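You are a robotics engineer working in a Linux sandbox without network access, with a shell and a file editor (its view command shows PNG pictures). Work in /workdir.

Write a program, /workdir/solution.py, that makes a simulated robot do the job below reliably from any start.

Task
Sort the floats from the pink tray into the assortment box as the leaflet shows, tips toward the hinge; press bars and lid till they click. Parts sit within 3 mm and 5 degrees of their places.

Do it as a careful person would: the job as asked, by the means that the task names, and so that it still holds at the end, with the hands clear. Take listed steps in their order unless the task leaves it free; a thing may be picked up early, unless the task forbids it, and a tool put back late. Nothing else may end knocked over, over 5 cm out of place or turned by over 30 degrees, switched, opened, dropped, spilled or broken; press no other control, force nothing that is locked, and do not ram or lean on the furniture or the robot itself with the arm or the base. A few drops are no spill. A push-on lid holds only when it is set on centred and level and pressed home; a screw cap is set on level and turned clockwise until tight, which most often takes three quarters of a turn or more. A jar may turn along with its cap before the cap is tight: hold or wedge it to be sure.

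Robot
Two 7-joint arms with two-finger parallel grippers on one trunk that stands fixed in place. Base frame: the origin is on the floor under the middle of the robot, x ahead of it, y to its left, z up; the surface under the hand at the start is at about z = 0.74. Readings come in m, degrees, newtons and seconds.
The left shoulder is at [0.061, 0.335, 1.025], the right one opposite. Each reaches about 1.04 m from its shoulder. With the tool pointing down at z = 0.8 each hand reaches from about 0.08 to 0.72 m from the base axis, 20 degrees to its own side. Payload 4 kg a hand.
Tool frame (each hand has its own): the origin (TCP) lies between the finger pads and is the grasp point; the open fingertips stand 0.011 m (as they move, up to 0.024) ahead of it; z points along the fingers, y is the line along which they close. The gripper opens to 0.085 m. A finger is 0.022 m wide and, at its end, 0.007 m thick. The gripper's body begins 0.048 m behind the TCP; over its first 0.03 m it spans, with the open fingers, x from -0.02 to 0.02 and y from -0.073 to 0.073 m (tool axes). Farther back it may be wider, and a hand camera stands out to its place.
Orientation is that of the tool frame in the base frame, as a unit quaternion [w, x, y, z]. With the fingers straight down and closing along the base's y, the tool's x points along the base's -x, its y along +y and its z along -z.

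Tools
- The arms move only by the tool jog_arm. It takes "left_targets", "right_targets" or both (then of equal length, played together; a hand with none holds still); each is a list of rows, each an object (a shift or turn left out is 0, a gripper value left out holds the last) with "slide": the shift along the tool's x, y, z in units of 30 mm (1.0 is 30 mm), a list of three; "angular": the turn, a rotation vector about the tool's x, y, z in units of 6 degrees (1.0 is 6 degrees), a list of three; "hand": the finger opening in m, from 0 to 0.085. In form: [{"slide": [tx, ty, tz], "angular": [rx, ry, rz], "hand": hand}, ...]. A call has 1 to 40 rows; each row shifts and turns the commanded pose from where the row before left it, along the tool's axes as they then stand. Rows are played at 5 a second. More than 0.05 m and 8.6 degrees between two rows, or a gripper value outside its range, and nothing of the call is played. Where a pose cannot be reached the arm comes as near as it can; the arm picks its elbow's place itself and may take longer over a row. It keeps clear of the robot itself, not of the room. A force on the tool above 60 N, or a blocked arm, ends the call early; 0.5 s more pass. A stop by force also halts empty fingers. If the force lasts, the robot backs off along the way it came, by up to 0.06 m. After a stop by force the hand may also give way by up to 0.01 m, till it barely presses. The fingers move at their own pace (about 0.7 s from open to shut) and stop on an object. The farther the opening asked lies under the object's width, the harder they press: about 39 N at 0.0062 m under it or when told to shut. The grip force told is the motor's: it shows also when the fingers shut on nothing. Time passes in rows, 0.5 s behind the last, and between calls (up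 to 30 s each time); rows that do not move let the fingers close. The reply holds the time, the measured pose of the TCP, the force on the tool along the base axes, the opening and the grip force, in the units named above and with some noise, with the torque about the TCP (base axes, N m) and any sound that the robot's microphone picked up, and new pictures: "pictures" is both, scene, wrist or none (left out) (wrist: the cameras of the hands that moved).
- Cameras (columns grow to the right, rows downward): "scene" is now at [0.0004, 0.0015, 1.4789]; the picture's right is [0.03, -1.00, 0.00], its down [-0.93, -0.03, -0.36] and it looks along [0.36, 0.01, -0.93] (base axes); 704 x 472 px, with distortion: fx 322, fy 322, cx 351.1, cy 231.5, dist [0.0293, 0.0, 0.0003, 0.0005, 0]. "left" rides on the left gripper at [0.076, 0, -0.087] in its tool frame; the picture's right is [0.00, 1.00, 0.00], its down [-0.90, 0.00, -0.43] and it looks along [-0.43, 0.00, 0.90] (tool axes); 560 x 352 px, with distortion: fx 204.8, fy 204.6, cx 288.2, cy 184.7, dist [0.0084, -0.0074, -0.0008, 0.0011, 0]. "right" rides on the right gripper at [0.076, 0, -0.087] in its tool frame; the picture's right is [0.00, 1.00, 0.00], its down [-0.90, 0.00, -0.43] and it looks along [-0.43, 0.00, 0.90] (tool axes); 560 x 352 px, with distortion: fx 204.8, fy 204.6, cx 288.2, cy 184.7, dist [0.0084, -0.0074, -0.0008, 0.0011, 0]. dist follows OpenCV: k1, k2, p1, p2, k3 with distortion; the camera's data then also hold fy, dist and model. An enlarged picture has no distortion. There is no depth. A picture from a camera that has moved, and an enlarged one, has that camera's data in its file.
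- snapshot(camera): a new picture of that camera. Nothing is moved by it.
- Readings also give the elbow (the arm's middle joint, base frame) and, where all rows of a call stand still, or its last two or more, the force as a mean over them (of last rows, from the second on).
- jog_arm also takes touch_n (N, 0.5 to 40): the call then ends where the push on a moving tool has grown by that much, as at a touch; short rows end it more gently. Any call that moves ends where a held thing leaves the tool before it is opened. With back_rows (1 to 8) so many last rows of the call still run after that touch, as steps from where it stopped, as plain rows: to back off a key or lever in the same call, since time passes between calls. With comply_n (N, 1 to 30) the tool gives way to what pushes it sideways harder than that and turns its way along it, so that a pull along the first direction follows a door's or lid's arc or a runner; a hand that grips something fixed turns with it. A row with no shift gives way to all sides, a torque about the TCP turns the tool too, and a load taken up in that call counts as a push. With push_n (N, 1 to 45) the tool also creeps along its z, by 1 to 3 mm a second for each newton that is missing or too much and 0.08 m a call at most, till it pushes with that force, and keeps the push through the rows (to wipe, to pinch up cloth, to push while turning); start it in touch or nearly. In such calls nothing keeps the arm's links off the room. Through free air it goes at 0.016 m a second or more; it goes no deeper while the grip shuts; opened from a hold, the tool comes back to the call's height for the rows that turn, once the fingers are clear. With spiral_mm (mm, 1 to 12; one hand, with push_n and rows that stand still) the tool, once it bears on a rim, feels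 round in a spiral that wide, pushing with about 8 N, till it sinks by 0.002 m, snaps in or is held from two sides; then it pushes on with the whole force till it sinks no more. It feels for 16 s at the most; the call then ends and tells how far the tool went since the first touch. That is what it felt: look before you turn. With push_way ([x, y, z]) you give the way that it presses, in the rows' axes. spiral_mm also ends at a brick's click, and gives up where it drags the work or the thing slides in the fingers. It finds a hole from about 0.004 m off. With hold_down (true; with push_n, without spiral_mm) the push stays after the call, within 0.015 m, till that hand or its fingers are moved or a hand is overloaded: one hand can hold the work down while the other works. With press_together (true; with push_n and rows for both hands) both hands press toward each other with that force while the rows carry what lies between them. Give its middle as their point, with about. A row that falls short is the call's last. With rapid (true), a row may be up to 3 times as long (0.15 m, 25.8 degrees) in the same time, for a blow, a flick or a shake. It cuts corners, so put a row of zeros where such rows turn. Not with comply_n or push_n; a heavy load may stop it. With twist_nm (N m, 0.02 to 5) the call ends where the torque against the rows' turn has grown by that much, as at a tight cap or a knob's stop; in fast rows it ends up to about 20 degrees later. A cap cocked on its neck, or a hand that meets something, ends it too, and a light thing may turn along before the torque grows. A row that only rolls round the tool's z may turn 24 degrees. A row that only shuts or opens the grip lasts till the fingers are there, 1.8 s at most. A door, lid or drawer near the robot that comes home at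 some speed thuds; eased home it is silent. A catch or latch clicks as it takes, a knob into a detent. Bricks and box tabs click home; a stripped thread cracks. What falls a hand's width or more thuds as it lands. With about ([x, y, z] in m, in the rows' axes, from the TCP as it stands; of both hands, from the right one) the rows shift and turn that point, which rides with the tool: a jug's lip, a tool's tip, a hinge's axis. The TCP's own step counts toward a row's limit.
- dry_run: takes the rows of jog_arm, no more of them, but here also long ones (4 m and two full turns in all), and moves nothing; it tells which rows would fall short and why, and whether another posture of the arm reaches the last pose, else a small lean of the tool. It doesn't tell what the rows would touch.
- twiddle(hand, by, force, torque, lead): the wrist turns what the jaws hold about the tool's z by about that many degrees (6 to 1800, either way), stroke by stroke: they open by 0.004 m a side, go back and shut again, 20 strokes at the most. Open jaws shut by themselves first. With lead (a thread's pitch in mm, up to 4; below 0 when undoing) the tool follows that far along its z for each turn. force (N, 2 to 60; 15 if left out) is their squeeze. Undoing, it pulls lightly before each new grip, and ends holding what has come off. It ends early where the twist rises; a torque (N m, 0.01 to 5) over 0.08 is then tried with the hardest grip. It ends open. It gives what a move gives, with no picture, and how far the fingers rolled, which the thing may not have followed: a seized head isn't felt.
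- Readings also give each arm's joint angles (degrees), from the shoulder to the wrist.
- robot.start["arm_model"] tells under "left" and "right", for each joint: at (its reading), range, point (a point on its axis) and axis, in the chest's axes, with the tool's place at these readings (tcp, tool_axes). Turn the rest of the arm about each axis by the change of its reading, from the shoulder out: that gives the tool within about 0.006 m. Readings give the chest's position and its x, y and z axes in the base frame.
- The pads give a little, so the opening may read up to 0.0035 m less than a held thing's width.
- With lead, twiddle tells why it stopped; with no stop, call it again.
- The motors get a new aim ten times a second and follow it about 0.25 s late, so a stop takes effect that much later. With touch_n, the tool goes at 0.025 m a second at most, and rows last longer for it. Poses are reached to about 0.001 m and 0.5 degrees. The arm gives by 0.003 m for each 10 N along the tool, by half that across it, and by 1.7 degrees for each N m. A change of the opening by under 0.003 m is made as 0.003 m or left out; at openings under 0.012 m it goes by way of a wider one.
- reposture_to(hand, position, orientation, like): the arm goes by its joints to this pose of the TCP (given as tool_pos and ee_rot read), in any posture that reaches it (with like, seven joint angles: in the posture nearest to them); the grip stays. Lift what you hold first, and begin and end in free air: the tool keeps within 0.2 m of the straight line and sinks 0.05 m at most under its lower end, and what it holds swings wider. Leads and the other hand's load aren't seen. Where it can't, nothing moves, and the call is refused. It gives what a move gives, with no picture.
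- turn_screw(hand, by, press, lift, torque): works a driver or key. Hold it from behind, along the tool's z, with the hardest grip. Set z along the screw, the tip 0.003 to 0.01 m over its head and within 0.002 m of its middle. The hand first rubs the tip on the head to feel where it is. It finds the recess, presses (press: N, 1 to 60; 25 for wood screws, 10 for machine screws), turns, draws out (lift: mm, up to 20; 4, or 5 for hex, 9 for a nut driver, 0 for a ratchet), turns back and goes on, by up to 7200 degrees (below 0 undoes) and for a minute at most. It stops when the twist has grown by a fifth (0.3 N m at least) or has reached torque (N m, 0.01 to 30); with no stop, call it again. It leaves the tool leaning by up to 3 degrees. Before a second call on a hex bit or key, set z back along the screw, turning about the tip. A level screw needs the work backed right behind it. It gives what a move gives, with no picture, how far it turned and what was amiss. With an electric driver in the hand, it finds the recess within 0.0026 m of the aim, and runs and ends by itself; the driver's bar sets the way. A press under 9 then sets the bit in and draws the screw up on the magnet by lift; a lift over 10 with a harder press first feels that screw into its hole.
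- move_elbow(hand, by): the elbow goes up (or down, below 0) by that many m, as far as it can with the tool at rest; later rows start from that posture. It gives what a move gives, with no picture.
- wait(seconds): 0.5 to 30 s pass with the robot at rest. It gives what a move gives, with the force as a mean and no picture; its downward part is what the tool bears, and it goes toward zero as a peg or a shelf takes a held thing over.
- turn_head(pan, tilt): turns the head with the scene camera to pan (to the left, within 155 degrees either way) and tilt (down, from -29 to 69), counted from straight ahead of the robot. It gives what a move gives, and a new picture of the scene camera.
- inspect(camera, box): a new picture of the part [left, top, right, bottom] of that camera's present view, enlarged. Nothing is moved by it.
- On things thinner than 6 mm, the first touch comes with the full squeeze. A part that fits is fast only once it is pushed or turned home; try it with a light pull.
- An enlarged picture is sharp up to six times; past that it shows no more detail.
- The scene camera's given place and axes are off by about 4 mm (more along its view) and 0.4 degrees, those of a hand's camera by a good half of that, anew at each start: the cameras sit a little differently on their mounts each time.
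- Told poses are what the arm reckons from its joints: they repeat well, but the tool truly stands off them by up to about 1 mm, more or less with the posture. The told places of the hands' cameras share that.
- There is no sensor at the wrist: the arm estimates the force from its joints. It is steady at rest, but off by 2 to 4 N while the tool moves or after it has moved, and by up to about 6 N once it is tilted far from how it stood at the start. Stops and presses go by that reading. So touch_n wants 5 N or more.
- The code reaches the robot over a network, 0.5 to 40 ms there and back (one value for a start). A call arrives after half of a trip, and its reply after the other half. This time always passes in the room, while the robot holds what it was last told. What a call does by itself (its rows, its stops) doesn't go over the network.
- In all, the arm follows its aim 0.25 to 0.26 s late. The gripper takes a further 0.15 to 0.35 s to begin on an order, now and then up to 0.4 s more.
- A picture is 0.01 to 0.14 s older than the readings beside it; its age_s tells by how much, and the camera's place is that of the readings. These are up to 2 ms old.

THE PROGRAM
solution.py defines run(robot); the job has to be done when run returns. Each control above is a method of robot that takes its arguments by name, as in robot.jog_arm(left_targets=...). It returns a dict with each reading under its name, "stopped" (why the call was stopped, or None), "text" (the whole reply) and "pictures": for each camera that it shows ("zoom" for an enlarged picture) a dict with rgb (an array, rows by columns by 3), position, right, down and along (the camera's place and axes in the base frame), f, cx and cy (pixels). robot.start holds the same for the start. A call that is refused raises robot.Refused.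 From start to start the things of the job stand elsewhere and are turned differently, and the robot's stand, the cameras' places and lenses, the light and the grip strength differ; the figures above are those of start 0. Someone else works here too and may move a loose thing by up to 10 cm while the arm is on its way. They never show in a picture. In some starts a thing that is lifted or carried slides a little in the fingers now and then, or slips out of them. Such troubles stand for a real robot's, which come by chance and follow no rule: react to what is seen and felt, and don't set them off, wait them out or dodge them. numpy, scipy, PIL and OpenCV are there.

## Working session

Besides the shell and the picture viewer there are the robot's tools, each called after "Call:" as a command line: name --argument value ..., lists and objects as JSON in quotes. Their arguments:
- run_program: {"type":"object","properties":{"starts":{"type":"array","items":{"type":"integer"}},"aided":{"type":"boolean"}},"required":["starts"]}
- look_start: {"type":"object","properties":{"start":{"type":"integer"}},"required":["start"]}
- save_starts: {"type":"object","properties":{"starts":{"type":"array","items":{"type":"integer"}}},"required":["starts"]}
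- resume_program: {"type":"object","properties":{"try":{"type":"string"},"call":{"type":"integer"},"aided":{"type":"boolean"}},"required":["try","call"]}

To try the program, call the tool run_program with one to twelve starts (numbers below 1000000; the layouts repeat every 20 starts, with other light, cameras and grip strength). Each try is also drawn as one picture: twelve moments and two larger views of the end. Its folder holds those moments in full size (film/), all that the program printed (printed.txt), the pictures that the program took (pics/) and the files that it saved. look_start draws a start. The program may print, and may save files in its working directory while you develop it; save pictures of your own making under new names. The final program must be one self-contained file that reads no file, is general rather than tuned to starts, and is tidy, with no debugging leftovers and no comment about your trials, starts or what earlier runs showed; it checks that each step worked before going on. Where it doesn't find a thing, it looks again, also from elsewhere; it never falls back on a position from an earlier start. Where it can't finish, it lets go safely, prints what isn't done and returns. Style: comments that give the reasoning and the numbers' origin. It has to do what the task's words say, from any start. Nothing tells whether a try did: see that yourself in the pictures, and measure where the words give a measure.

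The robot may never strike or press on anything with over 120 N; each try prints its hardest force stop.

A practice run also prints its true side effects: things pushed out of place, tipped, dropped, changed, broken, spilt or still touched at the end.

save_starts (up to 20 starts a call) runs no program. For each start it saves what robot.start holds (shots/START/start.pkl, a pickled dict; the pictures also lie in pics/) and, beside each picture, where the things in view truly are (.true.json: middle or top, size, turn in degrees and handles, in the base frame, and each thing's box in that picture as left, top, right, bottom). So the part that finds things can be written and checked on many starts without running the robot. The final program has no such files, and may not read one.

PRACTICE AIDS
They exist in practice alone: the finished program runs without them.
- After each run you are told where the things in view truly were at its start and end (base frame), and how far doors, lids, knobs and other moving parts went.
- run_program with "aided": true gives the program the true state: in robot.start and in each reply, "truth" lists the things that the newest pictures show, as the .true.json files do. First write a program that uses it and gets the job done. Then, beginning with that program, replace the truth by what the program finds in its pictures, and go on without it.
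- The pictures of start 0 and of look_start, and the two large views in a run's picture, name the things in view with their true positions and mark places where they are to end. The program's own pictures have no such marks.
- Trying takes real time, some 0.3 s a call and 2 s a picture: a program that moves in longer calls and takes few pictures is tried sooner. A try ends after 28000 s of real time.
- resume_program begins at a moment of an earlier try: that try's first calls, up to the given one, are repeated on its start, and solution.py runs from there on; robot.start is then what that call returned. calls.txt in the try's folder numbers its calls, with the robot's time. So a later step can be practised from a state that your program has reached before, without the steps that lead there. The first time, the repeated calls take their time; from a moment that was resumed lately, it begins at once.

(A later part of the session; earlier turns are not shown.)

```bash
cd /workdir && ls && wc -l src/*.py && cat mk.sh && cat dev/drop.py dev/dropdiv.py && cat dev/hook.py
```

```text
__pycache__
at.sh
br.sh
dev
e.py
ed.py
lg.sh
lgn.sh
mk.sh
mont.py
oc.sh
old
pics
runs
shots
sm.py
solution.py
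src
start0
   87 src/10_geometry.py
   62 src/20_view.py
  130 src/30_fit.py
   67 src/35_colour.py
  238 src/40_parts.py
   89 src/45_box.py
  233 src/50_arm.py
  198 src/55_grasp.py
  606 src/60_job.py
 1710 total
#!/bin/bash
# mk.sh [extra files]: build solution.py from src plus extras
cd /workdir; cat src/*.py > dev/lib.py; cat src/*.py "$@" > solution.py; python3 -m py_compile solution.py

_follow=Arm.follow; _rng=[None]; _drops=Counter()
def _fo(self,poses,opening=None,**o):
    names=[_sys._getframe(k).f_code.co_name for k in (1,2,3)]
    if _rng[0] is None: _rng[0]=np.random.default_rng(int(self.robot.start['pictures']['scene']['rgb'].sum())+_SEED)
    if self.part and names==['travel','go','insert'] and len(poses)>5:
        place=_sys._getframe(3).f_locals['place']; k=PLACES.index(place)
        if _drops[k]<_MOST and _rng[0].random()<_CHANCE(self.part):
            _drops[k]+=1; _J[0].tries[_J[0].install,(place,)]=1
            n=min(int(_rng[0].uniform(_FROM,1.1)*len(poses)),len(poses)-1)
            if n>36: _follow(self,poses[:n-5]); poses=poses[n-5:]; n=5
            part,self.part=self.part,None; way=(poses+[poses[-1]]*3)[:n+3]
            _follow(self,way,[part.squeeze]*n+[self.width+.012]*3)
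            print('FORCED DROP',part.name,_J[0].bench.box.inv()(poses[n].p)/MM)
            raise Trouble('forced drop')
    return _follow(self,poses,opening,**o)
Arm.follow=_fo
_pr=print
def print(*a,**k):
    if str(a[0]).startswith('Trying'): _b.print(*a,file=_log)
    else: _pr(*a)
_SEED,_MOST,_FROM=0,2,0.1; _CHANCE=lambda part:1
PLACES[:]=PLACES[:2]
Job.close_lid=lambda s:setattr(s.bench,"lid_open",False)
Job.return_tray=lambda s:None


import pickle as _pk, sys as _sys, time as _time, builtins as _b
_n=[0]; _truth=[None]; _J=[None]; _log=open('log.txt','w',buffering=1); _t0=_time.time()
def print(*a,**k):
    _b.print(*a,file=_log)
    if str(a[0]).startswith(('Trying','Giving','Not done','The ')): _b.print(*a)
np.set_printoptions(suppress=True,precision=1,linewidth=170)
def P(p): return '(%s|%s)'%(' '.join('%.1f'%v for v in p.p/MM),' '.join('%.1f'%v for v in rotvec(p.R)))
def T(t): return '%s%s %s %.2f'%(t.part.name if t.part else 'box','' if getattr(t.part,'fallen',1) else '*',P(t.pose),t.score)
def dump(name,view,**kw):
    _n[0]+=1; name='v%03d_%s'%(_n[0],name); view.name=name
    d=dict(png=cv2.imencode('.png',view.rgb.clip(0,255).astype(np.uint8))[1],told=(view.pose.p,view.pose.R),pose=(view.pose.p,view.pose.R),focal=view.focal,centre=view.centre,truth=_truth[0])
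    if hasattr(view,'tool'): kw['tool']=view.tool
    if _J[0].bench.box: kw['box']=_J[0].bench.box
    for k,v in kw.items(): d[k]=('P',v.p,v.R) if isinstance(v,Pose) else v
    _pk.dump(d,open(name+'.pkl','wb')); print('  view',name)
_calls=[0]
class _R:
    def __init__(s,r): s.r=r; s.start=r.start; s.Refused=r.Refused
    def __getattr__(s,k):
        def f(**a):
            _calls[0]+=1; r=getattr(s.r,k)(**a)
            if r.get('truth') and r.get('pictures'): _truth[0]=r['truth']
            if k=='inspect' and a['camera']=='scene': dump('scene',View(r['pictures']['zoom']))
            if k=='move_elbow': print('   elbow',r[a['hand']+'_joint angles'],r[a['hand']+'_tool_pos'],r['t'])
            return r
        return f
_jog=Arm.jog
def _j(self,rows,**o):
    try: return _jog(self,rows,**o)
    finally:
        r=self.reply
        print('   jog#%d'%_calls[0],self.side[0],len(rows),o or '','t%.0f'%r['t'],self.pose.p/MM,'y%.0f'%self.pose.yaw,'w%.1f'%(self.width/MM),'g%.0f'%self.read('finger_force'),'F',self.read('contact_force'),'j',self.joints[[0,1,2,6]].astype(int),(r.get('stopped') or '').replace('the force on the tool changed by as much as was asked; the commanded pose now lies on the row\'s line, as far along as the tool got','touch'),r.get('heard') or '')
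Arm.jog=_j
_look=Arm.look
def _l(self,pts):
    v=_look(self,pts); dump(_sys._getframe(1).f_code.co_name,v,held=self.held if self.part else None,part=self.part and self.part.name,width=self.width); return v
Arm.look=_l
def _wrap(owner,name,after,before=None):
    f=owner[name] if isinstance(owner,dict) else getattr(owner,name)
    def g(*a,**k):
        s=before(*a) if before else None
        r=f(*a,**k)
        if after: after(r,s,*a)
        return r
    if isinstance(owner,dict): owner[name]=g
    else: setattr(owner,name,g)
def _true(t):
    c=[q for q in _truth[0] or [] if (t.part.name if t.part else 'box') in q['name']]
    if not c: return ''
    q=min(c,key=lambda q:norm(np.array(q['centre'])-t.pose.p)); return 'err %s %.0f'%((t.pose.p-q['centre'])/MM,wrap(t.pose.yaw-q['yaw'],180))
def _fit(r,s,*a):
    c=_sys._getframe(2).f_code.co_name
    if c in('pick','measure_load'): print('  fit',c,T(r),'d',P(a[2].inv()@r.pose),_true(r))
    if c=='check_side':
        e=a[2].inv()@r.pose; x=''
        if _truth[0] and any(r.part.name in q['name'] for q in _truth[0]) and any('box' in q['name'] for q in _truth[0]):
            b=[q for q in _truth[0] if 'box' in q['name']][0]; q=min([q for q in _truth[0] if r.part.name in q['name']],key=lambda q:norm(np.array(q['centre'])-r.pose.p))
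            x='true '+P((level((*b['centre'][:2],FLOOR),_J[0].bench.box.yaw)@_J[0].bench.box.inv()@a[2]).inv()@level(q['centre'],q['yaw']))
        print('   chk',r.part.name,P(e),'%.2f'%r.score,x)
_wrap(Float,'fit',_fit); _wrap(Block,'fit',_fit)
_wrap(globals(),'fit_box',lambda r,s,*a:print('  fit_box',T(r),_true(r)))
_wrap(globals(),'find_tray',lambda r,s,*a:print('  tray',r and P(r)))
_wrap(Arm,'calibrate',lambda r,s,a:print('  calib',a.side,'%.2f'%r[0],P(MOUNT.inv()@r[1])))
_wrap(Bench,'note',lambda r,s,b,things,*a:[print('   seen','+' if any(t is q for q in r) else '-',T(t),_true(t)) for t in things if t.score>.42])
_wrap(Bench,'plan_grasp',lambda r,s,b,a,t,*x:_sys._getframe(2).f_code.co_name=='pick' and print('  grasp',r and (P(r.tool),round(r.opening/MM),r.firm,round(r.cost,1))))
_wrap(Bench,'plan_drag',lambda r,s,*a:print('  dragplan',r and (P(r[0]),r[1]/MM)))
_wrap(Job,'press',lambda r,s,*a:print('  press',r[0],'%.1f'%(r[1]/MM)))
_wrap(Job,'measure_load',lambda r,s,j,a:print('  load',P(a.held),'change',P(s.inv()@a.held)),lambda j,a:a.held)
for _k in ('install','close_lid','return_tray','draw_tray','clear_tray','hand_over','put_back','find_box','insert','check_box','drag'):
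    _wrap(Job,_k,None,lambda j,*a,_k=_k:print('==' if _k in('install','close_lid','return_tray') else ' -',_k,*[('%d %s'%(PLACES.index(x),x.part.name) if isinstance(x,Place) else x/MM if isinstance(x,np.ndarray) else '') for x in a],'#%d real %.0f'%(_calls[0],_time.time()-_t0)))
_init=Job.__init__
def _i(self,robot): _J[0]=self; _init(self,_R(robot))
Job.__init__=_i
_finish=Job.finish
def _f(self):
    _finish(self)
    r=self.robot.snapshot(camera='scene')
    if r.get('truth'): _pk.dump(r['truth'],open('end.pkl','wb'))
Job.finish=_f
```

```bash
cd /workdir && cat src/60_job.py
```

```text
# ---------------------------------------------------------------- getting about and looking

class Worker:
    """Both arms and the head: moves that keep clear of the bench, and the looks that fill it in."""

    def __init__(self, robot):
        self.robot, self.bench = robot, Bench()
        self.arms = self.left, self.right = Arm(robot, "left"), Arm(robot, "right")
        self.arm = self.right  # the one at work; the other is parked
        self.skew = np.zeros(3)  # from where the scene camera shows things to where the hands find them
        self.gains = np.ones(3)  # the scene camera's white balance

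    def other(self, arm):
        return self.right if arm is self.left else self.left

    def arm_for(self, part, point):
        """Floats are the left arm's and blocks the right one's, unless they lie beyond the box."""
        divide = self.bench.box.p[1] + (-0.13 if part in FLOATS else 0.13)
        return self.left if point[1] > divide else self.right

    def travel(self, arm, goal, opening=None):
        """Draws back along the fingers, crosses at the lowest clear height and goes in along the fingers."""
        arm.straighten()
        width = max(arm.width, opening or 0)
        load = corners(0.011, width / 2, [0.024])
        if arm.part:
            load = np.r_[load, arm.held(corners(*arm.part.half[:2], (-arm.part.half[2], arm.part.half[2])))]
        points = self.bench.obstacles()
        lowest = TABLE + 0.05 + load[:, 2].max() if self.bench.box else TABLE + 0.25
        for height in np.linspace(lowest, TABLE + 0.25, 10):
            start, end = (pose.backed(max(0, pose.p[2] / pose.R[2, 2] - height / pose.R[2, 2]))
                          for pose in (arm.aim, goal))
            spin = arm.spin_to(start, end)
            near = points[points[:, 2] > height - 0.08]
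            if all(min(clearance(pose, width, near, load)) > 8 * MM for pose in arm.line(start, end, 0.015, spin)):
                break
        if norm(start.p - arm.aim.p) > 2 * MM:
            arm.follow(arm.line(arm.aim, start, 0.03))
        # The doubled row keeps the lagging arm from cutting the corner.
        arm.follow(arm.line(arm.aim, end, spin=spin) + [end] + arm.line(end, goal, 0.025), opening)
        arm.settle(goal)
        if opening is not None and abs(arm.width - opening) > 1.5 * MM:
            arm.grip(opening)

    def park(self, arm):
        if norm(arm.pose.p - arm.parking.p) > 0.01:
            self.travel(arm, arm.parking)

    def go(self, arm, goal, opening=None):
        self.park(self.other(arm))
        self.arm = arm
        self.travel(arm, goal, opening)

    def peer(self, arm, target, half, height):
        """A view of the patch round target, by the hand from about that height; target's x is the camera's side."""
        points = self.bench.obstacles()
        for rise, lean, turn in product((0, 0.05, 0.1), (0, -20, 20), (0, 180, 90, -90)):
            # The picture ends 15 degrees ahead of the camera, and the fingers begin 29 degrees behind it.
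            front, rear = np.tan(np.radians([15, 29])) * (height + rise - MOUNT.p[2]) - half[turn % 180 > 0]
            ahead = max(-front, rear) - MOUNT.p[0]
            pose = level(target.p, target.yaw + turn).turned(lean * Y) @ Pose((ahead, 0, height + rise), DOWN)
            sight = np.linspace((pose @ MOUNT).p, target.p, 30)[:-5, None]
            hidden = any(norm(tall - sight).min() < 0.02 for tall in self.bench.tall) and not rise
            if not hidden and min(clearance(pose, arm.width, points)) > 0.012 and arm.reaches(pose):
                self.go(arm, pose)
                return arm.look(target(corners(*half)))
        raise Trouble(f"no hand can look at {target.p.round(2)}")

    def calibrate(self, arm):
        """Measures the camera's mount at the parking place, turning the hand till the background suits."""
        results = []
        for turn in (0, 40, 80, 120):
            self.travel(arm, arm.parking.turned(-arm.sign * turn * Z), WIDE)
            results.append(arm.calibrate())
            if results[-1][0] > 0.95:
                break
        share, mount = max(results, key=lambda result: result[0])
        if share > 0.75:
            arm.mount = mount

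    def overviews(self):
        """Views of the whole table, each with the patch it shows: three by the head, then by the hands."""
        for arm in self.arms:
            self.park(arm)
        scene, views = View(self.robot.turn_head(pan=0, tilt=60)["pictures"]["scene"]), []
        for y in (0.04, 0.38, -0.3):
            centre, half = np.array([0.49, y, TABLE]), (0.3, 0.29)
            window = scene.window(centre + corners(*half), scene.pose)
            view = View(self.robot.inspect(camera="scene", box=window)["pictures"]["zoom"], self.gains)
            view.pose = view.pose.moved(self.skew)
            views.append((view, centre, half))
        self.bench.board = find_board(*views[-1]) or self.bench.board
        yield views
        for y, x in product((0.04, 0.26, 0.48, -0.18, -0.4), (0.38, 0.6)):
            centre, half = np.array([x, y, TABLE]), (0.19, 0.19)
            yield [(self.peer(self.left if y > 0 else self.right, Pose(centre), half, 0.3), centre, half)]

    def find_box(self):
        """Finds the box, and with it the tray, the board, the tub and the loose dividers and bars."""
        bench = self.bench
        for views in self.overviews():
            boxes = [fit_box(patch[0], rough) for patch in views for rough in spot_box(*patch)]
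            if boxes and best(boxes).score > 1.5:
                break
        else:
            raise Trouble("the box is nowhere to be seen")
        rough = best(boxes).pose
        bench.note_box(rough)
        if len(views) > 1 and views[0][0].shows(rough(FLOOR_GRID)).all():
            self.gains *= views[0][0].balance(rough(FLOOR_GRID), FLOOR_TINT)
        self.view_box(self.right, search=False)
        shift = bench.box.p - rough.p
        self.skew = self.skew + shift
        for view, centre, half in views:
            view.pose = view.pose.moved(shift)
            bench.tray = find_tray(view, centre, half) or bench.tray
            bench.note(find_blocks(view, centre, half), centre, 0)
        bench.board = find_board(*views[-1])
        # The tub stands behind the parts on the right; the box and the floor are pale too, so they are left out.
        bench.tall = find_tall(views[-1][0], bench.box.at_height(TABLE).p + (0.25, -0.36, 0), (0.2, 0.2))

    def view_box(self, arm, x=0, search=True):
        """Measures the box from over its front half at x, where neither fingers nor dividers hide anything."""
        bench = self.bench
        for height in (0.13, 0.25):
            self.go(arm, bench.box @ level((x, 0.05, height + 0.1 * (arm.part in (LONG, SHORT))), -90) @ Pose(R=DOWN))
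            view = arm.look(bench.box(corners(height, 0.75 * height)))
            found = fit_box(view, bench.box)
            if found.score < 1.5:
                roughs = spot_box(view, bench.box.at_height(TABLE).p, (0.25, 0.25))
                found = best([found] + [fit_box(view, rough) for rough in roughs])
            # One label confirms that it stands where it stood; a new place takes two.
            if found.score > (0.7 if norm(found.pose.p - bench.box.p) < 8 * MM else 1.5):
                bench.note_box(found.pose)
                arm.gains *= view.balance(bench.box(FLOOR_GRID), FLOOR_TINT)
                return view
        if not search:
            raise Trouble("the box is not where it seemed to be")
        self.find_box()
        return self.view_box(arm, x, search=False)

    def view_tray(self):
        """Measures the tray from its side away from the box, looking under the lid; returns the floats seen."""
        bench, overviews = self.bench, self.overviews()
        for _ in range(14):
            if bench.tray:
                centre, half = bench.tray.at_height(TABLE).p, (0.17, 0.17)
                view = self.peer(self.left, level(centre, 90), half, 0.27)
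                bench.tray = find_tray(view, centre, (0.3, 0.3))
                if bench.tray and norm((bench.tray.p - centre)[:2]) < 0.025:
                    return bench.note(find_floats(view, centre, half), centre, 0.16)
            else:
                bench.tray = next(filter(None, (find_tray(*patch) for patch in next(overviews, []))), None)
        raise Trouble("the tray is nowhere to be seen")


# ---------------------------------------------------------------- the job

# Offsets in the box's frame that are tried in turn where a part catches; the notches have 1 mm of play.
OFFSETS = [size * MM * way for size in (0.7, 1.4) for way in (-Y, X, -X, Y)]


class Job(Worker):
    """The leaflet's steps, each with its check and another attempt if that fails."""

    def __init__(self, robot):
        super().__init__(robot)
        self.tries = Counter()
        self.tray_home, self.lid_swung = None, False

    def work(self):
        for arm in self.arms:
            self.persist(self.calibrate, arm)
        self.persist(self.find_box)
        self.persist(self.view_box, self.left)  # for its camera's white balance
        while self.bench.lid_open:
            while self.bench.todo:
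                self.persist(self.install, self.bench.todo[0])
            self.persist(self.close_lid)
        self.persist(self.return_tray)

    def persist(self, step, *arguments):
        """Repeats a step until it works; each step has so many attempts over the whole job."""
        while self.tries[step, arguments] < 10:
            self.tries[step, arguments] += 1
            try:
                return step(*arguments)
            except (Trouble, self.robot.Refused, ValueError) as trouble:  # the last from a degenerate fit
                print(f"Trying again: {trouble}.")
        raise Trouble("a step keeps failing")

    def retire(self, arm):
        if arm.part:
            self.put_back(arm)
        self.park(arm)

    def finish(self):
        """Puts back whatever is still held, clears the hands and tells what isn't done."""
        for arm in (self.arm, self.other(self.arm)):
            try:
                self.persist(self.retire, arm)
            except Trouble as trouble:
                print(f"The {arm.side} hand could not be cleared: {trouble}.")
        left = [place.part.name for place in self.bench.todo] + ["lid"] * self.bench.lid_open
        print("Not done: " + ", ".join(left) if left else "The box is filled and shut.")

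    # ---- the tray

    def clear_tray(self):
        """Draws the tray out from under or beside the open lid until the hand has room over every float.

        Returns whether it had to.
        """
        bench = self.bench
        for draws in range(3):
            floats = [thing for thing in self.view_tray() if within(bench.tray, TRAY_HALF, thing.pose.p)]
            self.tray_home = self.tray_home or bench.tray
            away = bench.tray.R[:, 1] * np.sign(bench.tray.R[:, 1] @ (bench.tray.p - bench.box.p))
            hands, lid = [thing.pose @ grasps(thing.part)[0].tool for thing in floats], bench.box(LID_POINTS)
            # Beyond 0.17 m from its first place the tray would overhang the table's edge.
            room, shift = 0.15 - (bench.tray.p - self.tray_home.p) @ away, 0
            while shift < room and any(min(clearance(hand.moved(shift * away), 0.03, lid)) < 0 for hand in hands):
                shift += 0.01
            if shift == 0:
                break
            self.draw_tray((shift + 0.02) * away)
        return draws > 0

    def draw_tray(self, shift):
        """Draws the tray sideways with the spread fingers just inside its leading wall."""
        bench, opening = self.bench, 0.075
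        ahead = level(bench.tray.p, heading(shift)).at_height(TRAY_FLOOR + 3 * MM)
        points = bench.obstacles()
        spots = [pointing_at(ahead @ level((0.107, y, 0), turn), opening)
                 for y in (0, 0.012, -0.012, 0.024, -0.024) for turn in (0, 180)]
        tool = max(spots, key=lambda spot: min(4 * MM, *clearance(spot, opening, points)))
        self.go(self.left, tool.backed(HOVER), opening)
        self.left.feel(tool, 3 * MM)
        if self.left.pose.p[2] < tool.p[2] + 4 * MM:
            self.left.feel(self.left.aim.moved(shift), 5 * MM, 15)
            bench.tray = bench.tray.moved((self.left.pose.p - tool.p) * (1, 1, 0))
        self.left.move(self.left.aim.moved(0.05 * Z - 4 * MM * unit(shift)), 0.01)

    def return_tray(self):
        """Draws the tray back to its first place, or as near as it goes without touching the box."""
        bench = self.bench
        if norm(bench.tray.p - self.tray_home.p) < 0.015:
            return
        for _ in range(3):
            self.view_tray()
            axis = bench.tray.R[:, 1]
            shift = axis * ((self.tray_home.p - bench.tray.p) @ axis)
            rim = bench.box(wall(corners(*BOX_HALF), [0]))
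            while norm(shift) > 0.01 and any(within(bench.tray.moved(shift), TRAY_HALF + 0.012, p) for p in rim):
                shift -= 4 * MM * unit(shift)
            if norm(shift) < 0.015:
                return
            self.draw_tray(shift)
        raise Trouble("the tray is not back in its place")

    # ---- fetching a part

    def searches(self, part):
        """Ever wider looks for a part; after each the bench knows more."""
        bench = self.bench
        yield
        if part in FLOATS:
            self.clear_tray()
            yield
        for views in self.overviews():
            for view, centre, half in views:
                bench.note((find_floats if part in FLOATS else find_blocks)(view, centre, half), centre, 0)
            yield

    def locate(self, place):
        """A loose part for this place as seen from near by: the arm over it, the sighting and the view."""
        bench, part = self.bench, place.part

        def doubts(thing):
            return sum(norm(thing.pose.p - point) < 0.02 for point in bench.doubts)

        def effort(thing):
            """Strays in the box come first, since they are in the way; then the easiest to take."""
            if within(bench.box, BOX_HALF, thing.pose.p):
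                return doubts(thing), 0, norm(thing.pose.p - bench.box(place.pose.p))
            grasp = bench.plan_grasp(self.arm_for(part, thing.pose.p), thing)
            return doubts(thing), 1, (grasp.cost if grasp else 99) - 10 * thing.score

        # The more often a sighting has come to nothing, the wider the look before it is tried again.
        for stage, _ in enumerate(self.searches(part)):
            while known := [thing for thing in bench.loose if thing.part.name == part.name and doubts(thing) <= stage]:
                rough = min(known, key=effort)
                bench.loose.remove(rough)
                arm, length = self.arm_for(part, rough.pose.p), part.half[0] + 0.04
                # From its side its height and slope show; first from the side that turns the wrist less.
< truncated lines 298-319 >
...)
        bench.loose.remove(thing)
        # A second look tells that it is still there and, together with the first, how high it lies.
        near = arm.look(thing.pose(corners(part.half[0] + 0.012, 0.025, (-part.half[2], part.half[2]))))
        pose = part.fit([far, near], thing.pose, (2, 2, 5 if part in FLOATS else 2, 0.2, 3, 3)).pose
        if part in FLOATS:
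            resting = part.lying(pose, bench.ground(pose.p))
            if abs(resting.p[2] - pose.p[2]) < 3.5 * MM:
                pose = resting
        thing = part.fit([near], pose, (0.5, 1, 0, 0, 0, 1))
        if thing.score < 0.85 * bench.sure(part) or not bench.is_loose(thing):
            raise Trouble(f"the {part.name} is no longer where it was")
        if part in FLOATS or abs(thing.pose.R[2, 1]) < 0.1:
            thing = thing._replace(pose=thing.pose.unrolled())
        tool = (thing.pose @ grasp.tool).backed(-7 * MM * part.flat)
        if arm.feel(tool, 3 * MM) or not grasp.firm:
            # A fingertip that stands on something beside the part may get past closer in,
            # and leaning pads that shut in one go would flick the part away.
            arm.follow([arm.aim.backed(2 * MM)])
            arm.grip(2 * (part.half[1] + SNUG))
            if arm.feel(tool, 1.5 * MM) and not part.flat:
                arm.follow([arm.aim.backed(0.5 * MM)])
        try:
            arm.take(part, thing.pose)
        except Trouble:
            bench.snags.append(tool(fingertip(0) * Z))
            bench.loose.append(thing)
            arm.let_go()
            raise
        bench.doubts.pop()
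        return arm, thing, grasp

    def drag(self, arm, thing):
        """Draws a hemmed-in part into the open. The fingertips cling to it better than what it lies on."""
        if plan := self.bench.plan_drag(arm, thing):
            tool, shift = plan
            self.go(arm, tool.backed(HOVER), 0)
            if arm.feel(tool.backed(-5 * MM)) and arm.pose.p[2] < tool.p[2] + 6 * MM:
                arm.follow(arm.line(arm.aim, arm.aim.moved(shift), 4 * MM), push_n=6, comply_n=15)
                arm.rebase()
            arm.move(arm.aim.backed(HOVER), 8 * MM)
            self.bench.note([thing._replace(pose=thing.pose.moved(shift))], thing.pose.p, 0.01)

    def put_back(self, arm):
        """Lays the held part down in the open, where it can be taken well."""
        spot = self.bench.plan_rest(arm)
        tool = spot @ arm.taken.inv()
        self.go(arm, tool.moved(HOVER * Z))
        if not self.feel_down(arm, tool) and arm.part in (LONG, SHORT):
            raise Trouble(f"the {arm.part.name} does not go back into its rack")
        self.bench.loose.append(Thing(arm.part, spot, 1))
        arm.let_go()

    def hand_over(self, giver):
        """Rights a fallen part: the hands lean toward each other, and the other one takes it by its top."""
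        bench, taker, fallen = self.bench, self.other(giver), giver.part
        part = next(block for block in (LONG, SHORT, BAR) if block.fallen is fallen)
        view = self.measure_load(giver)
        held = giver.held.turned(-90 * fallen.top_side(view, view.tool @ giver.held) * X)
        grasp = max(grasps(part)[:2], key=lambda grasp: norm((held @ grasp.tool).p))
        # The part's top faces the taker's side, 45 degrees up, and the giver's fingers are square to it.
        top, fingers = unit(Z + taker.sign * Y), -unit(Z + giver.sign * Y)
        side = fingers * np.sign(held.R[2, 1])
        points = bench.obstacles()
        for z, y, x in product((0.11, 0.17, 0.24), (-0.2, -0.1, 0), (0.05, 0, 0.1)):
            meeting = Pose((bench.box.p[0] + x, y, TABLE + z), np.c_[np.cross(side, top), side, top])
            give, take = meeting @ held.inv(), meeting @ grasp.tool
            if (giver.reaches(give, give.backed(0.05)) and taker.reaches(take, take.backed(0.05))
                    and min(clearance(give, 0.04, points, held(part.surface)) + clearance(take, 0.04, points)) > 0.015):
                break
        self.go(giver, give)
        self.travel(taker, take.backed(0.05), grasp.opening + 8 * MM)
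        self.arm = taker
        taker.feel(take, 4 * MM)
        taker.take(part, meeting)
        giver.let_go()
        self.go(taker, level(bench.box(0.13 * Z), taker.pose.yaw) @ Pose(R=DOWN))
        return taker

    def measure_load(self, arm):
        """Measures how the part sits in the fingers, as it may have slid or swung between the pads."""
        part = arm.part
        view = arm.look((arm.pose @ arm.held)(corners(part.half[0] + 0.015, 0.02, (-part.half[2], part.half[2]))))
        arm.held = view.tool.inv() @ part.fit_held(view, view.tool @ arm.held).pose
        return view

    # ---- setting it in place

    def install(self, place):
        bench, part, arm = self.bench, place.part, self.arm
        if not arm.part and self.tries[self.install, (place,)] > 1:
            self.check_box(place, strays=True)
            if bench.todo[:1] != [place]:
                return
        if not arm.part:
            arm, thing, grasp = self.pick(place)
            if cradle := bench.cradle_of(thing):
                # It only needs setting straight, which is done without lifting, as a bar may lie over it.
                self.measure_load(arm)
                goal = bench.box @ bench.plan_seat(arm, cradle) @ arm.held.inv()
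                arm.feel(goal.at_height(arm.aim.p[2] + 0.5 * MM), MM, 10)
                arm.trim(goal)
                arm.let_go()
                return self.check_box(cradle)
            arm.move(arm.aim.backed(HOVER) if part in FLOATS else arm.aim.moved(HOVER * Z), 8 * MM)
            if not grasp.firm:
                return self.put_back(arm)
            if thing.part is part and not within(bench.box, BOX_HALF + 0.02, thing.pose.p):
                bench.vacated.append(thing)
        if arm.part is not part:
            arm = self.hand_over(arm)
        self.insert(arm, place)
        if part in FLOATS:
            return self.check_box(place)
        (self.snap_bar if part is BAR else self.seat_divider)(arm, place)
        bench.done.append(place)
        if part is BAR:
            self.check_box(place)

    def insert(self, arm, place):
        """Lowers the held part into its place and lets go once it is felt to be all the way down."""
        bench, seat = self.bench, self.bench.plan_seat(arm, place)
        # The part hovers with its underside 15 mm over the rim, and is aimed finely just over its guides.
        above = RIM + 0.015 - (seat.p[2] - place.part.half[2])
        stretch = above - 0.011 if place.part in (LONG, SHORT) else 0.012
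        for last in (False, True):
            self.go(arm, (bench.box @ seat @ arm.held.inv()).moved(above * Z))
            # Box and load are measured from this one spot, so that the errors of arm and camera cancel.
            # Little of the labels shows from here, which serves only if the box is about where it was.
            found = fit_box(arm.look(bench.box(LABELS[:, None] + corners(0.035, 0.015)).reshape(-1, 3)), bench.box)
            if found.score > 0.3 and norm(found.pose(LABELS) - bench.box(LABELS)).max() < 3.5 * MM:
                bench.box = found.pose
                break
            if not last:
                self.view_box(arm)
        if bench.shaken:
            self.put_back(arm)
            raise Trouble("the box has been moved")
        self.measure_load(arm)
        goal = bench.box @ seat @ arm.held.inv()
        arm.move(goal.moved(above * Z), 5 * MM)
        if not arm.feel(goal.moved(stretch * Z), 4 * MM):
            arm.trim(goal)
        if not self.feel_down(arm, goal):
            # Catching may have swung it in the fingers, so it is taken afresh.
            arm.move(arm.aim.at_height(goal.p[2] + above + 0.02), 8 * MM)
            self.put_back(arm)
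            raise Trouble(f"the {place.part.name} does not go down into its place")
        arm.let_go()

    def feel_down(self, arm, goal):
        """Where the part catches, tries a little to each side, and goes on from where it got deeper."""
        aim, lowest = goal, np.inf
        while True:
            touched = arm.feel(aim.moved(-0.5 * MM * Z), 1.5 * MM)
            height = arm.pose.p[2] - goal.p[2]
            # Fingertips on a cradle's ribs stop it up to 3 mm high; a bar on its pins' tops stands 7 mm high.
            if height < 4.5 * MM or not touched:
                return True
            if height < lowest - 3 * MM:
                lowest, centre, offsets = height, aim, list(OFFSETS)
            if not offsets:
                return False
            aim = centre.moved(self.bench.box.R @ offsets.pop(0))
            lifted = aim.moved((height + 2.5 * MM) * Z)
            arm.follow([arm.aim.moved(2.5 * MM * Z), lifted, lifted])
            arm.trim(lifted)

    def press(self, arm, spot, highest, forces):
        """Presses on spot with shut fingertips, harder and harder until something clicks.

        Returns whether it did, and how far above spot the fingertips ended. What is met higher than
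        highest is not in its place, and is not pressed.
        """
        tool = pointing_at(spot)
        self.go(arm, tool.backed(highest + 0.015), 0)
        arm.heard = ""
        if arm.feel(tool.backed(-5 * MM)) and arm.pose.p[2] - tool.p[2] < highest:
            for force in forces:
                if not arm.clicked:
                    arm.jog([{}] * 6, push_n=force)
        height = arm.pose.p[2] - tool.p[2]
        arm.move(arm.aim.moved(0.03 * Z), 6 * MM)
        return arm.clicked, height

    def top_of(self, arm, place):
        """The middle of a placed part's top, turned as the hand now is."""
        return level(self.bench.box(place.pose(place.part.half * Z)), arm.pose.yaw)

    def seat_divider(self, arm, place):
        _, height = self.press(arm, self.top_of(arm, place), 0.012, [12])
        if abs(height) > 2.5 * MM:
            raise Trouble(f"the {place.part.name} is not down in its slots")

    def snap_bar(self, arm, place):
        early = arm.clicked
        clicked, height = self.press(arm, self.top_of(arm, place), 3.5 * MM, (15, 28, 38, 45))
        if not (early or clicked) and not -2.5 * MM < height < 0.5 * MM:
            self.bench.loose.append(Thing(BAR, self.bench.box @ place.pose, 1))
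            raise Trouble("the keeper bar has not snapped onto its pins")

    def check_box(self, newest, strays=False):
        """Checks the newest part's side of the box, and after a mishap the other side too."""
        side = 1 if newest.pose.p[0] > 0 else -1
        self.check_side(side, newest, strays)
        if self.bench.shaken or strays:
            self.bench.shaken = False
            self.check_side(-side, newest, strays)

    def check_side(self, side, newest, strays):
        """Looks whether the floats on one side lie in their places, and if need be for strays.

        The view is from over that side, since a float's slope would else pass for a turn.
        """
        bench = self.bench
        view = self.view_box(self.arm, side * SECTIONS[1, 0])
        for place in [place for place in CRADLES if place in bench.done + [newest] and place.pose.p[0] * side > 0]:
            seat = bench.box @ place.pose
            found = place.part.fit([view], seat, (2, 1.5, 0, 0, 0, 4))
            error = seat.inv() @ found.pose
            # It may yet roll to either side of its cradle, and a tilted float veers like a cone as it does.
            veer = place.part.tilt / place.part.radius
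            yaw = abs(error.yaw - veer * error.p[1]) + veer * 0.8 * MM
            # The task allows 3 mm and 5 degrees. A margin is kept, unless setting it straight did not help.
            # Farther than 2 mm back, its butt lies on the end stop.
            leeway = 1 if self.tries[self.install, (place,)] > 3 else 0.85 if place in bench.done else 0.7
            off = max(norm(error.p) / (3 * MM), -error.p[0] / (2 * MM), yaw / 5)
            good = bool(found.score > 0.45 and off < leeway)
            bench.done = [other for other in bench.done if other is not place] + [place] * good
            strays = strays or not (good or self.arm.part is place.part)
        if strays:
            centre = bench.box.at_height(TABLE).p
            bench.note(find_floats(view, centre, (0.13, 0.13)) + find_blocks(view, centre, (0.15, 0.15)), centre, 0)

    # ---- the lid

    def lid_way(self, x, turn, first_lean):
        """Tool poses and openings that swing the lid's free edge down between the parted fingers.

        The hinge has no friction: the rear finger lifts the lid, the gap is narrow where it tips over,
        and the front finger lowers it. The lifting pad rises faster than the edge, as its friction would
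        else jam the lid and drag the box. The hand leans forward at the end, to keep the rear finger off it.
        """
        poses, openings = [], []
        for angle in np.arange(LID_OPEN, 7, -2.5):
            opening, shift, depth, lean = (np.interp(angle, (10, 50, 75, 100, 125, 135), values) for values in (
                (50, 40, 26, 26, 44, 50), (20, 15, 8, -8, -17, -20), (14, 14, 16, 16, 23, 27),
                (20, 15, first_lean, first_lean, first_lean, first_lean)))
            edge = Pose(lid_pose(angle)((x, -LID_LENGTH, 3 * MM)), rot(lean * X))
            poses.append(pointing_at(self.bench.box @ edge @ level((0, shift * MM, -depth * MM), turn), opening * MM))
            openings.append(opening * MM)
        return poses, openings

    def close_lid(self):
        bench = self.bench
        for lean, arm, x, turn in product((0, 6, 12), (self.arm, self.other(self.arm)), (0.05, -0.05), (0, 180)):
            poses, openings = self.lid_way(x, turn, lean)
            if arm.reaches(poses[0].backed(0.05), *poses[::10]):
                break
        self.view_box(arm)
        if bench.shaken and not self.lid_swung:
            self.check_box(PLACES[-1])
            if bench.todo:
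                return
        poses, openings = self.lid_way(x, turn, lean)
        astride = poses[0].moved(8 * MM * bench.box.R[:, 1])
        self.go(arm, astride.backed(0.045), openings[0])
        if arm.feel(astride, 3 * MM):
            raise Trouble("the fingers did not go round the lid's edge")
        self.lid_swung = True
        arm.follow(poses, openings)
        arm.move(arm.aim.moved(-0.012 * bench.box.R[:, 1]), MM)
        arm.move(arm.aim.backed(0.03), 0.01)
        # The latch is in the middle of the front wall; the shut lid's top is 38 mm over the floor.
        clicked, height = self.press(arm, bench.box @ level((0, -0.076, 0.038), turn), 0.016, (12, 22, 32, 45))
        if not clicked and not -3 * MM < height < MM:
            raise Trouble("the lid has not clicked shut")
        bench.lid_open = False


def run(robot):
    job = Job(robot)
    try:
        job.work()
    except Trouble as trouble:
        print(f"Giving up: {trouble}.")
    finally:
        job.finish()
```

Call:
run_program --starts '[11,0,2,8,17]' --aided true

```text
start 11: the program ran to its end; ended at 997 s after 540 calls; force stops 0; side effects: set long is still touched; picture: runs/028_start11/film.png
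truly, at the start (base frame, m): assortment box middle [0.326, 0.073, 0.757], turned -84.0 degrees; big wooden float middle [0.475, 0.281, 0.751], turned -8.0 degrees; big wooden float middle [0.477, 0.391, 0.751], turned 12.0 degrees; big wooden float middle [0.302, 0.284, 0.751], turned -170.0 degrees; big pink float middle [0.475, 0.336, 0.75], turned 169.0 degrees; big pink float middle [0.478, 0.446, 0.75], turned -8.0 degrees; big pink float middle [0.304, 0.339, 0.75], turned 6.0 degrees; big lime float middle [0.392, 0.447, 0.751], turned 176.0 degrees; big lime float middle [0.305, 0.394, 0.751], turned 177.0 degrees; big lime float middle [0.305, 0.449, 0.751], turned -17.0 degrees; big orange float middle [0.389, 0.392, 0.753], turned -4.0 degrees; big orange float middle [0.387, 0.283, 0.753], turned -14.0 degrees; big orange float middle [0.404, 0.336, 0.753], turned 40.0 degrees; long divider middle [0.372, -0.095, 0.761], turned 0.0 degrees; short divider middle [0.372, -0.135, 0.761], turned 0.0 degrees; keeper bar middle [0.309, -0.323, 0.746], turned 158.0 degrees
truly, at the end (base frame, m): assortment box middle [0.453, 0.09, 0.757], turned -113.0 degrees; big wooden float middle [0.475, 0.281, 0.751], turned -8.0 degrees; big wooden float middle [0.477, 0.391, 0.751], turned 12.0 degrees; big wooden float middle [0.302, 0.284, 0.751], turned -170.0 degrees; big pink float middle [0.476, 0.336, 0.75], turned 169.0 degrees; big pink float middle [0.478, 0.446, 0.75], turned -8.0 degrees; big pink float middle [0.304, 0.339, 0.75], turned 6.0 degrees; big lime float middle [0.392, 0.447, 0.751], turned 176.0 degrees; big lime float middle [0.305, 0.394, 0.751], turned 177.0 degrees; big lime float middle [0.305, 0.449, 0.751], turned -17.0 degrees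; big orange float middle [0.389, 0.393, 0.753], turned -4.0 degrees; big orange float middle [0.387, 0.283, 0.753], turned -14.0 degrees; big orange float middle [0.405, 0.336, 0.753], turned 41.0 degrees; long divider middle [0.412, 0.571, 1.012], turned -120.0 degrees; short divider middle [0.372, -0.135, 0.761], turned 0.0 degrees; keeper bar middle [0.309, -0.323, 0.746], turned 158.0 degrees
Giving up: a step keeps failing.
Not done: long divider, short divider, lid

start 0: the program ran to its end; ended at 1548 s after 1081 calls; force stops 0; side effects: set short is still touched; picture: runs/028_start0/film.png
truly, at the start (base frame, m): assortment box middle [0.377, 0.094, 0.757], turned -88.0 degrees; big wooden float middle [0.523, 0.282, 0.751], turned -7.0 degrees; big wooden float middle [0.523, 0.393, 0.751], turned 13.0 degrees; big wooden float middle [0.351, 0.282, 0.751], turned -169.0 degrees; big pink float middle [0.523, 0.338, 0.75], turned 170.0 degrees; big pink float middle [0.523, 0.447, 0.75], turned -7.0 degrees; big pink float middle [0.351, 0.338, 0.75], turned 7.0 degrees; big lime float middle [0.438, 0.447, 0.751], turned 177.0 degrees; big lime float middle [0.352, 0.392, 0.751], turned 178.0 degrees; big lime float middle [0.35, 0.448, 0.751], turned -16.0 degrees; big orange float middle [0.435, 0.393, 0.753], turned -3.0 degrees; big orange float middle [0.435, 0.283, 0.753], turned -13.0 degrees; big orange float middle [0.435, 0.337, 0.753], turned 14.0 degrees; long divider middle [0.422, -0.095, 0.761], turned 0.0 degrees; short divider middle [0.422, -0.135, 0.761], turned 0.0 degrees; keeper bar middle [0.4, -0.334, 0.746], turned -176.0 degrees
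truly, at the end (base frame, m): assortment box middle [0.385, 0.094, 0.757], turned -88.0 degrees; big wooden float middle [0.523, 0.282, 0.751], turned -7.0 degrees; big wooden float middle [0.523, 0.393, 0.751], turned 13.0 degrees; big wooden float middle [0.351, 0.282, 0.751], turned -169.0 degrees; big pink float middle [0.523, 0.338, 0.75], turned 170.0 degrees; big pink float middle [0.523, 0.447, 0.75], turned -7.0 degrees; big pink float middle [0.351, 0.338, 0.75], turned 7.0 degrees; big lime float middle [0.438, 0.447, 0.751], turned 177.0 degrees; big lime float middle [0.352, 0.392, 0.751], turned 178.0 degrees; big lime float middle [0.35, 0.448, 0.751], turned -16.0 degrees; big orange float middle [0.435, 0.393, 0.753], turned -3.0 degrees; big orange float middle [0.435, 0.283, 0.753], turned -13.0 degrees; big orange float middle [0.435, 0.337, 0.753], turned 14.0 degrees; long divider middle [0.386, 0.094, 0.756], turned -88.0 degrees; short divider middle [0.423, -0.095, 0.771], turned 0.0 degrees; keeper bar middle [0.4, -0.334, 0.746], turned -176.0 degrees
Giving up: a step keeps failing.
The right hand could not be cleared: a step keeps failing.
Not done: short divider, lid

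start 2: the program ran to its end; ended at 1155 s after 609 calls; force stops 0; side effects: set short on the floor; picture: runs/028_start2/film.png
truly, at the start (base frame, m): assortment box middle [0.472, 0.11, 0.757], turned 9.0 degrees; big wooden float middle [0.573, 0.283, 0.751], turned -7.0 degrees; big wooden float middle [0.573, 0.393, 0.751], turned 13.0 degrees; big wooden float middle [0.4, 0.283, 0.751], turned -169.0 degrees; big pink float middle [0.573, 0.338, 0.75], turned 170.0 degrees; big pink float middle [0.573, 0.448, 0.75], turned -7.0 degrees; big pink float middle [0.401, 0.338, 0.75], turned 7.0 degrees; big lime float middle [0.487, 0.448, 0.751], turned 177.0 degrees; big lime float middle [0.402, 0.393, 0.751], turned 178.0 degrees; big lime float middle [0.4, 0.448, 0.751], turned -16.0 degrees; big orange float middle [0.485, 0.393, 0.753], turned -3.0 degrees; big orange float middle [0.485, 0.283, 0.753], turned -13.0 degrees; big orange float middle [0.485, 0.337, 0.753], turned 14.0 degrees; long divider middle [0.472, -0.095, 0.761], turned 0.0 degrees; short divider middle [0.472, -0.135, 0.761], turned 0.0 degrees; keeper bar middle [0.418, -0.394, 0.746], turned 83.0 degrees
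truly, at the end (base frame, m): assortment box middle [0.476, 0.122, 0.757], turned 15.0 degrees; big wooden float middle [0.573, 0.287, 0.751], turned -6.0 degrees; big wooden float middle [0.572, 0.397, 0.751], turned 13.0 degrees; big wooden float middle [0.401, 0.285, 0.751], turned -169.0 degrees; big pink float middle [0.572, 0.341, 0.75], turned 171.0 degrees; big pink float middle [0.572, 0.451, 0.75], turned -6.0 degrees; big pink float middle [0.401, 0.34, 0.75], turned 7.0 degrees; big lime float middle [0.486, 0.451, 0.751], turned 178.0 degrees; big lime float middle [0.401, 0.395, 0.751], turned 178.0 degrees; big lime float middle [0.399, 0.45, 0.751], turned -15.0 degrees; big orange float middle [0.484, 0.396, 0.753], turned -2.0 degrees; big orange float middle [0.485, 0.287, 0.753], turned -12.0 degrees; big orange float middle [0.485, 0.341, 0.753], turned 15.0 degrees; long divider middle [0.476, 0.122, 0.756], turned 15.0 degrees; short divider middle [0.156, 0.538, 0.001], turned 86.0 degrees; keeper bar middle [0.418, -0.394, 0.746], turned 83.0 degrees
Giving up: a step keeps failing.
Not done: short divider, lid

start 8: the program ran to its end; ended at 1116 s after 680 calls; force stops 0; side effects: none; picture: runs/028_start8/film.png
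truly, at the start (base frame, m): assortment box middle [0.419, -0.03, 0.757], turned -91.0 degrees; big wooden float middle [0.563, 0.177, 0.751], turned -10.0 degrees; big wooden float middle [0.569, 0.287, 0.751], turned 9.0 degrees; big wooden float middle [0.39, 0.187, 0.751], turned -172.0 degrees; big pink float middle [0.565, 0.232, 0.75], turned 167.0 degrees; big pink float middle [0.572, 0.342, 0.75], turned -10.0 degrees; big pink float middle [0.394, 0.242, 0.75], turned 4.0 degrees; big lime float middle [0.487, 0.347, 0.751], turned 174.0 degrees; big lime float middle [0.398, 0.297, 0.751], turned 174.0 degrees; big lime float middle [0.399, 0.352, 0.751], turned -19.0 degrees; big orange float middle [0.481, 0.292, 0.753], turned -6.0 degrees; big orange float middle [0.475, 0.183, 0.753], turned -16.0 degrees; big orange float middle [0.481, 0.246, 0.753], turned -136.0 degrees; long divider middle [0.472, -0.195, 0.761], turned 0.0 degrees; short divider middle [0.472, -0.235, 0.761], turned 0.0 degrees; keeper bar middle [0.348, -0.262, 0.754], turned -84.0 degrees
truly, at the end (base frame, m): assortment box middle [0.418, -0.03, 0.757], turned -91.0 degrees; big wooden float middle [0.563, 0.177, 0.751], turned -10.0 degrees; big wooden float middle [0.569, 0.287, 0.751], turned 9.0 degrees; big wooden float middle [0.39, 0.187, 0.751], turned -172.0 degrees; big pink float middle [0.565, 0.232, 0.75], turned 167.0 degrees; big pink float middle [0.572, 0.342, 0.75], turned -10.0 degrees; big pink float middle [0.394, 0.242, 0.75], turned 4.0 degrees; big lime float middle [0.487, 0.347, 0.751], turned 174.0 degrees; big lime float middle [0.398, 0.297, 0.751], turned 174.0 degrees; big lime float middle [0.399, 0.352, 0.751], turned -19.0 degrees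; big orange float middle [0.481, 0.292, 0.753], turned -6.0 degrees; big orange float middle [0.475, 0.183, 0.753], turned -16.0 degrees; big orange float middle [0.481, 0.246, 0.753], turned -136.0 degrees; long divider middle [0.418, -0.03, 0.756], turned 89.0 degrees; short divider middle [0.419, -0.015, 0.772], turned -3.0 degrees; keeper bar middle [0.334, -0.263, 0.746], turned -86.0 degrees
Giving up: a step keeps failing.
Not done: short divider, lid

start 17: the program ran to its end; ended at 554 s after 288 calls; force stops 0; side effects: none; picture: runs/028_start17/film.png
truly, at the start (base frame, m): assortment box middle [0.451, 0.044, 0.757], turned -87.0 degrees; big wooden float middle [0.573, 0.233, 0.751], turned -7.0 degrees; big wooden float middle [0.573, 0.343, 0.751], turned 13.0 degrees; big wooden float middle [0.4, 0.233, 0.751], turned -169.0 degrees; big pink float middle [0.573, 0.288, 0.75], turned 170.0 degrees; big pink float middle [0.573, 0.398, 0.75], turned -7.0 degrees; big pink float middle [0.401, 0.288, 0.75], turned 7.0 degrees; big lime float middle [0.488, 0.398, 0.751], turned 177.0 degrees; big lime float middle [0.402, 0.343, 0.751], turned 178.0 degrees; big lime float middle [0.4, 0.398, 0.751], turned -16.0 degrees; big orange float middle [0.485, 0.343, 0.753], turned -3.0 degrees; big orange float middle [0.485, 0.233, 0.753], turned -13.0 degrees; big orange float middle [0.485, 0.287, 0.753], turned 14.0 degrees; long divider middle [0.472, -0.145, 0.761], turned 0.0 degrees; short divider middle [0.472, -0.185, 0.761], turned 0.0 degrees; keeper bar middle [0.377, -0.424, 0.746], turned 83.0 degrees
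truly, at the end (base frame, m): assortment box middle [0.452, 0.045, 0.757], turned -87.0 degrees; big wooden float middle [0.573, 0.233, 0.751], turned -7.0 degrees; big wooden float middle [0.573, 0.343, 0.751], turned 13.0 degrees; big wooden float middle [0.4, 0.233, 0.751], turned -169.0 degrees; big pink float middle [0.573, 0.288, 0.75], turned 170.0 degrees; big pink float middle [0.573, 0.398, 0.75], turned -7.0 degrees; big pink float middle [0.401, 0.288, 0.75], turned 7.0 degrees; big lime float middle [0.488, 0.398, 0.751], turned 177.0 degrees; big lime float middle [0.402, 0.343, 0.751], turned 178.0 degrees; big lime float middle [0.4, 0.398, 0.751], turned -16.0 degrees; big orange float middle [0.485, 0.343, 0.753], turned -3.0 degrees; big orange float middle [0.485, 0.233, 0.753], turned -13.0 degrees; big orange float middle [0.485, 0.287, 0.753], turned 14.0 degrees; long divider middle [0.453, 0.045, 0.756], turned -87.0 degrees; short divider middle [0.453, 0.045, 0.756], turned 3.0 degrees; keeper bar middle [0.377, -0.424, 0.746], turned 83.0 degrees
The box is filled and shut.
```

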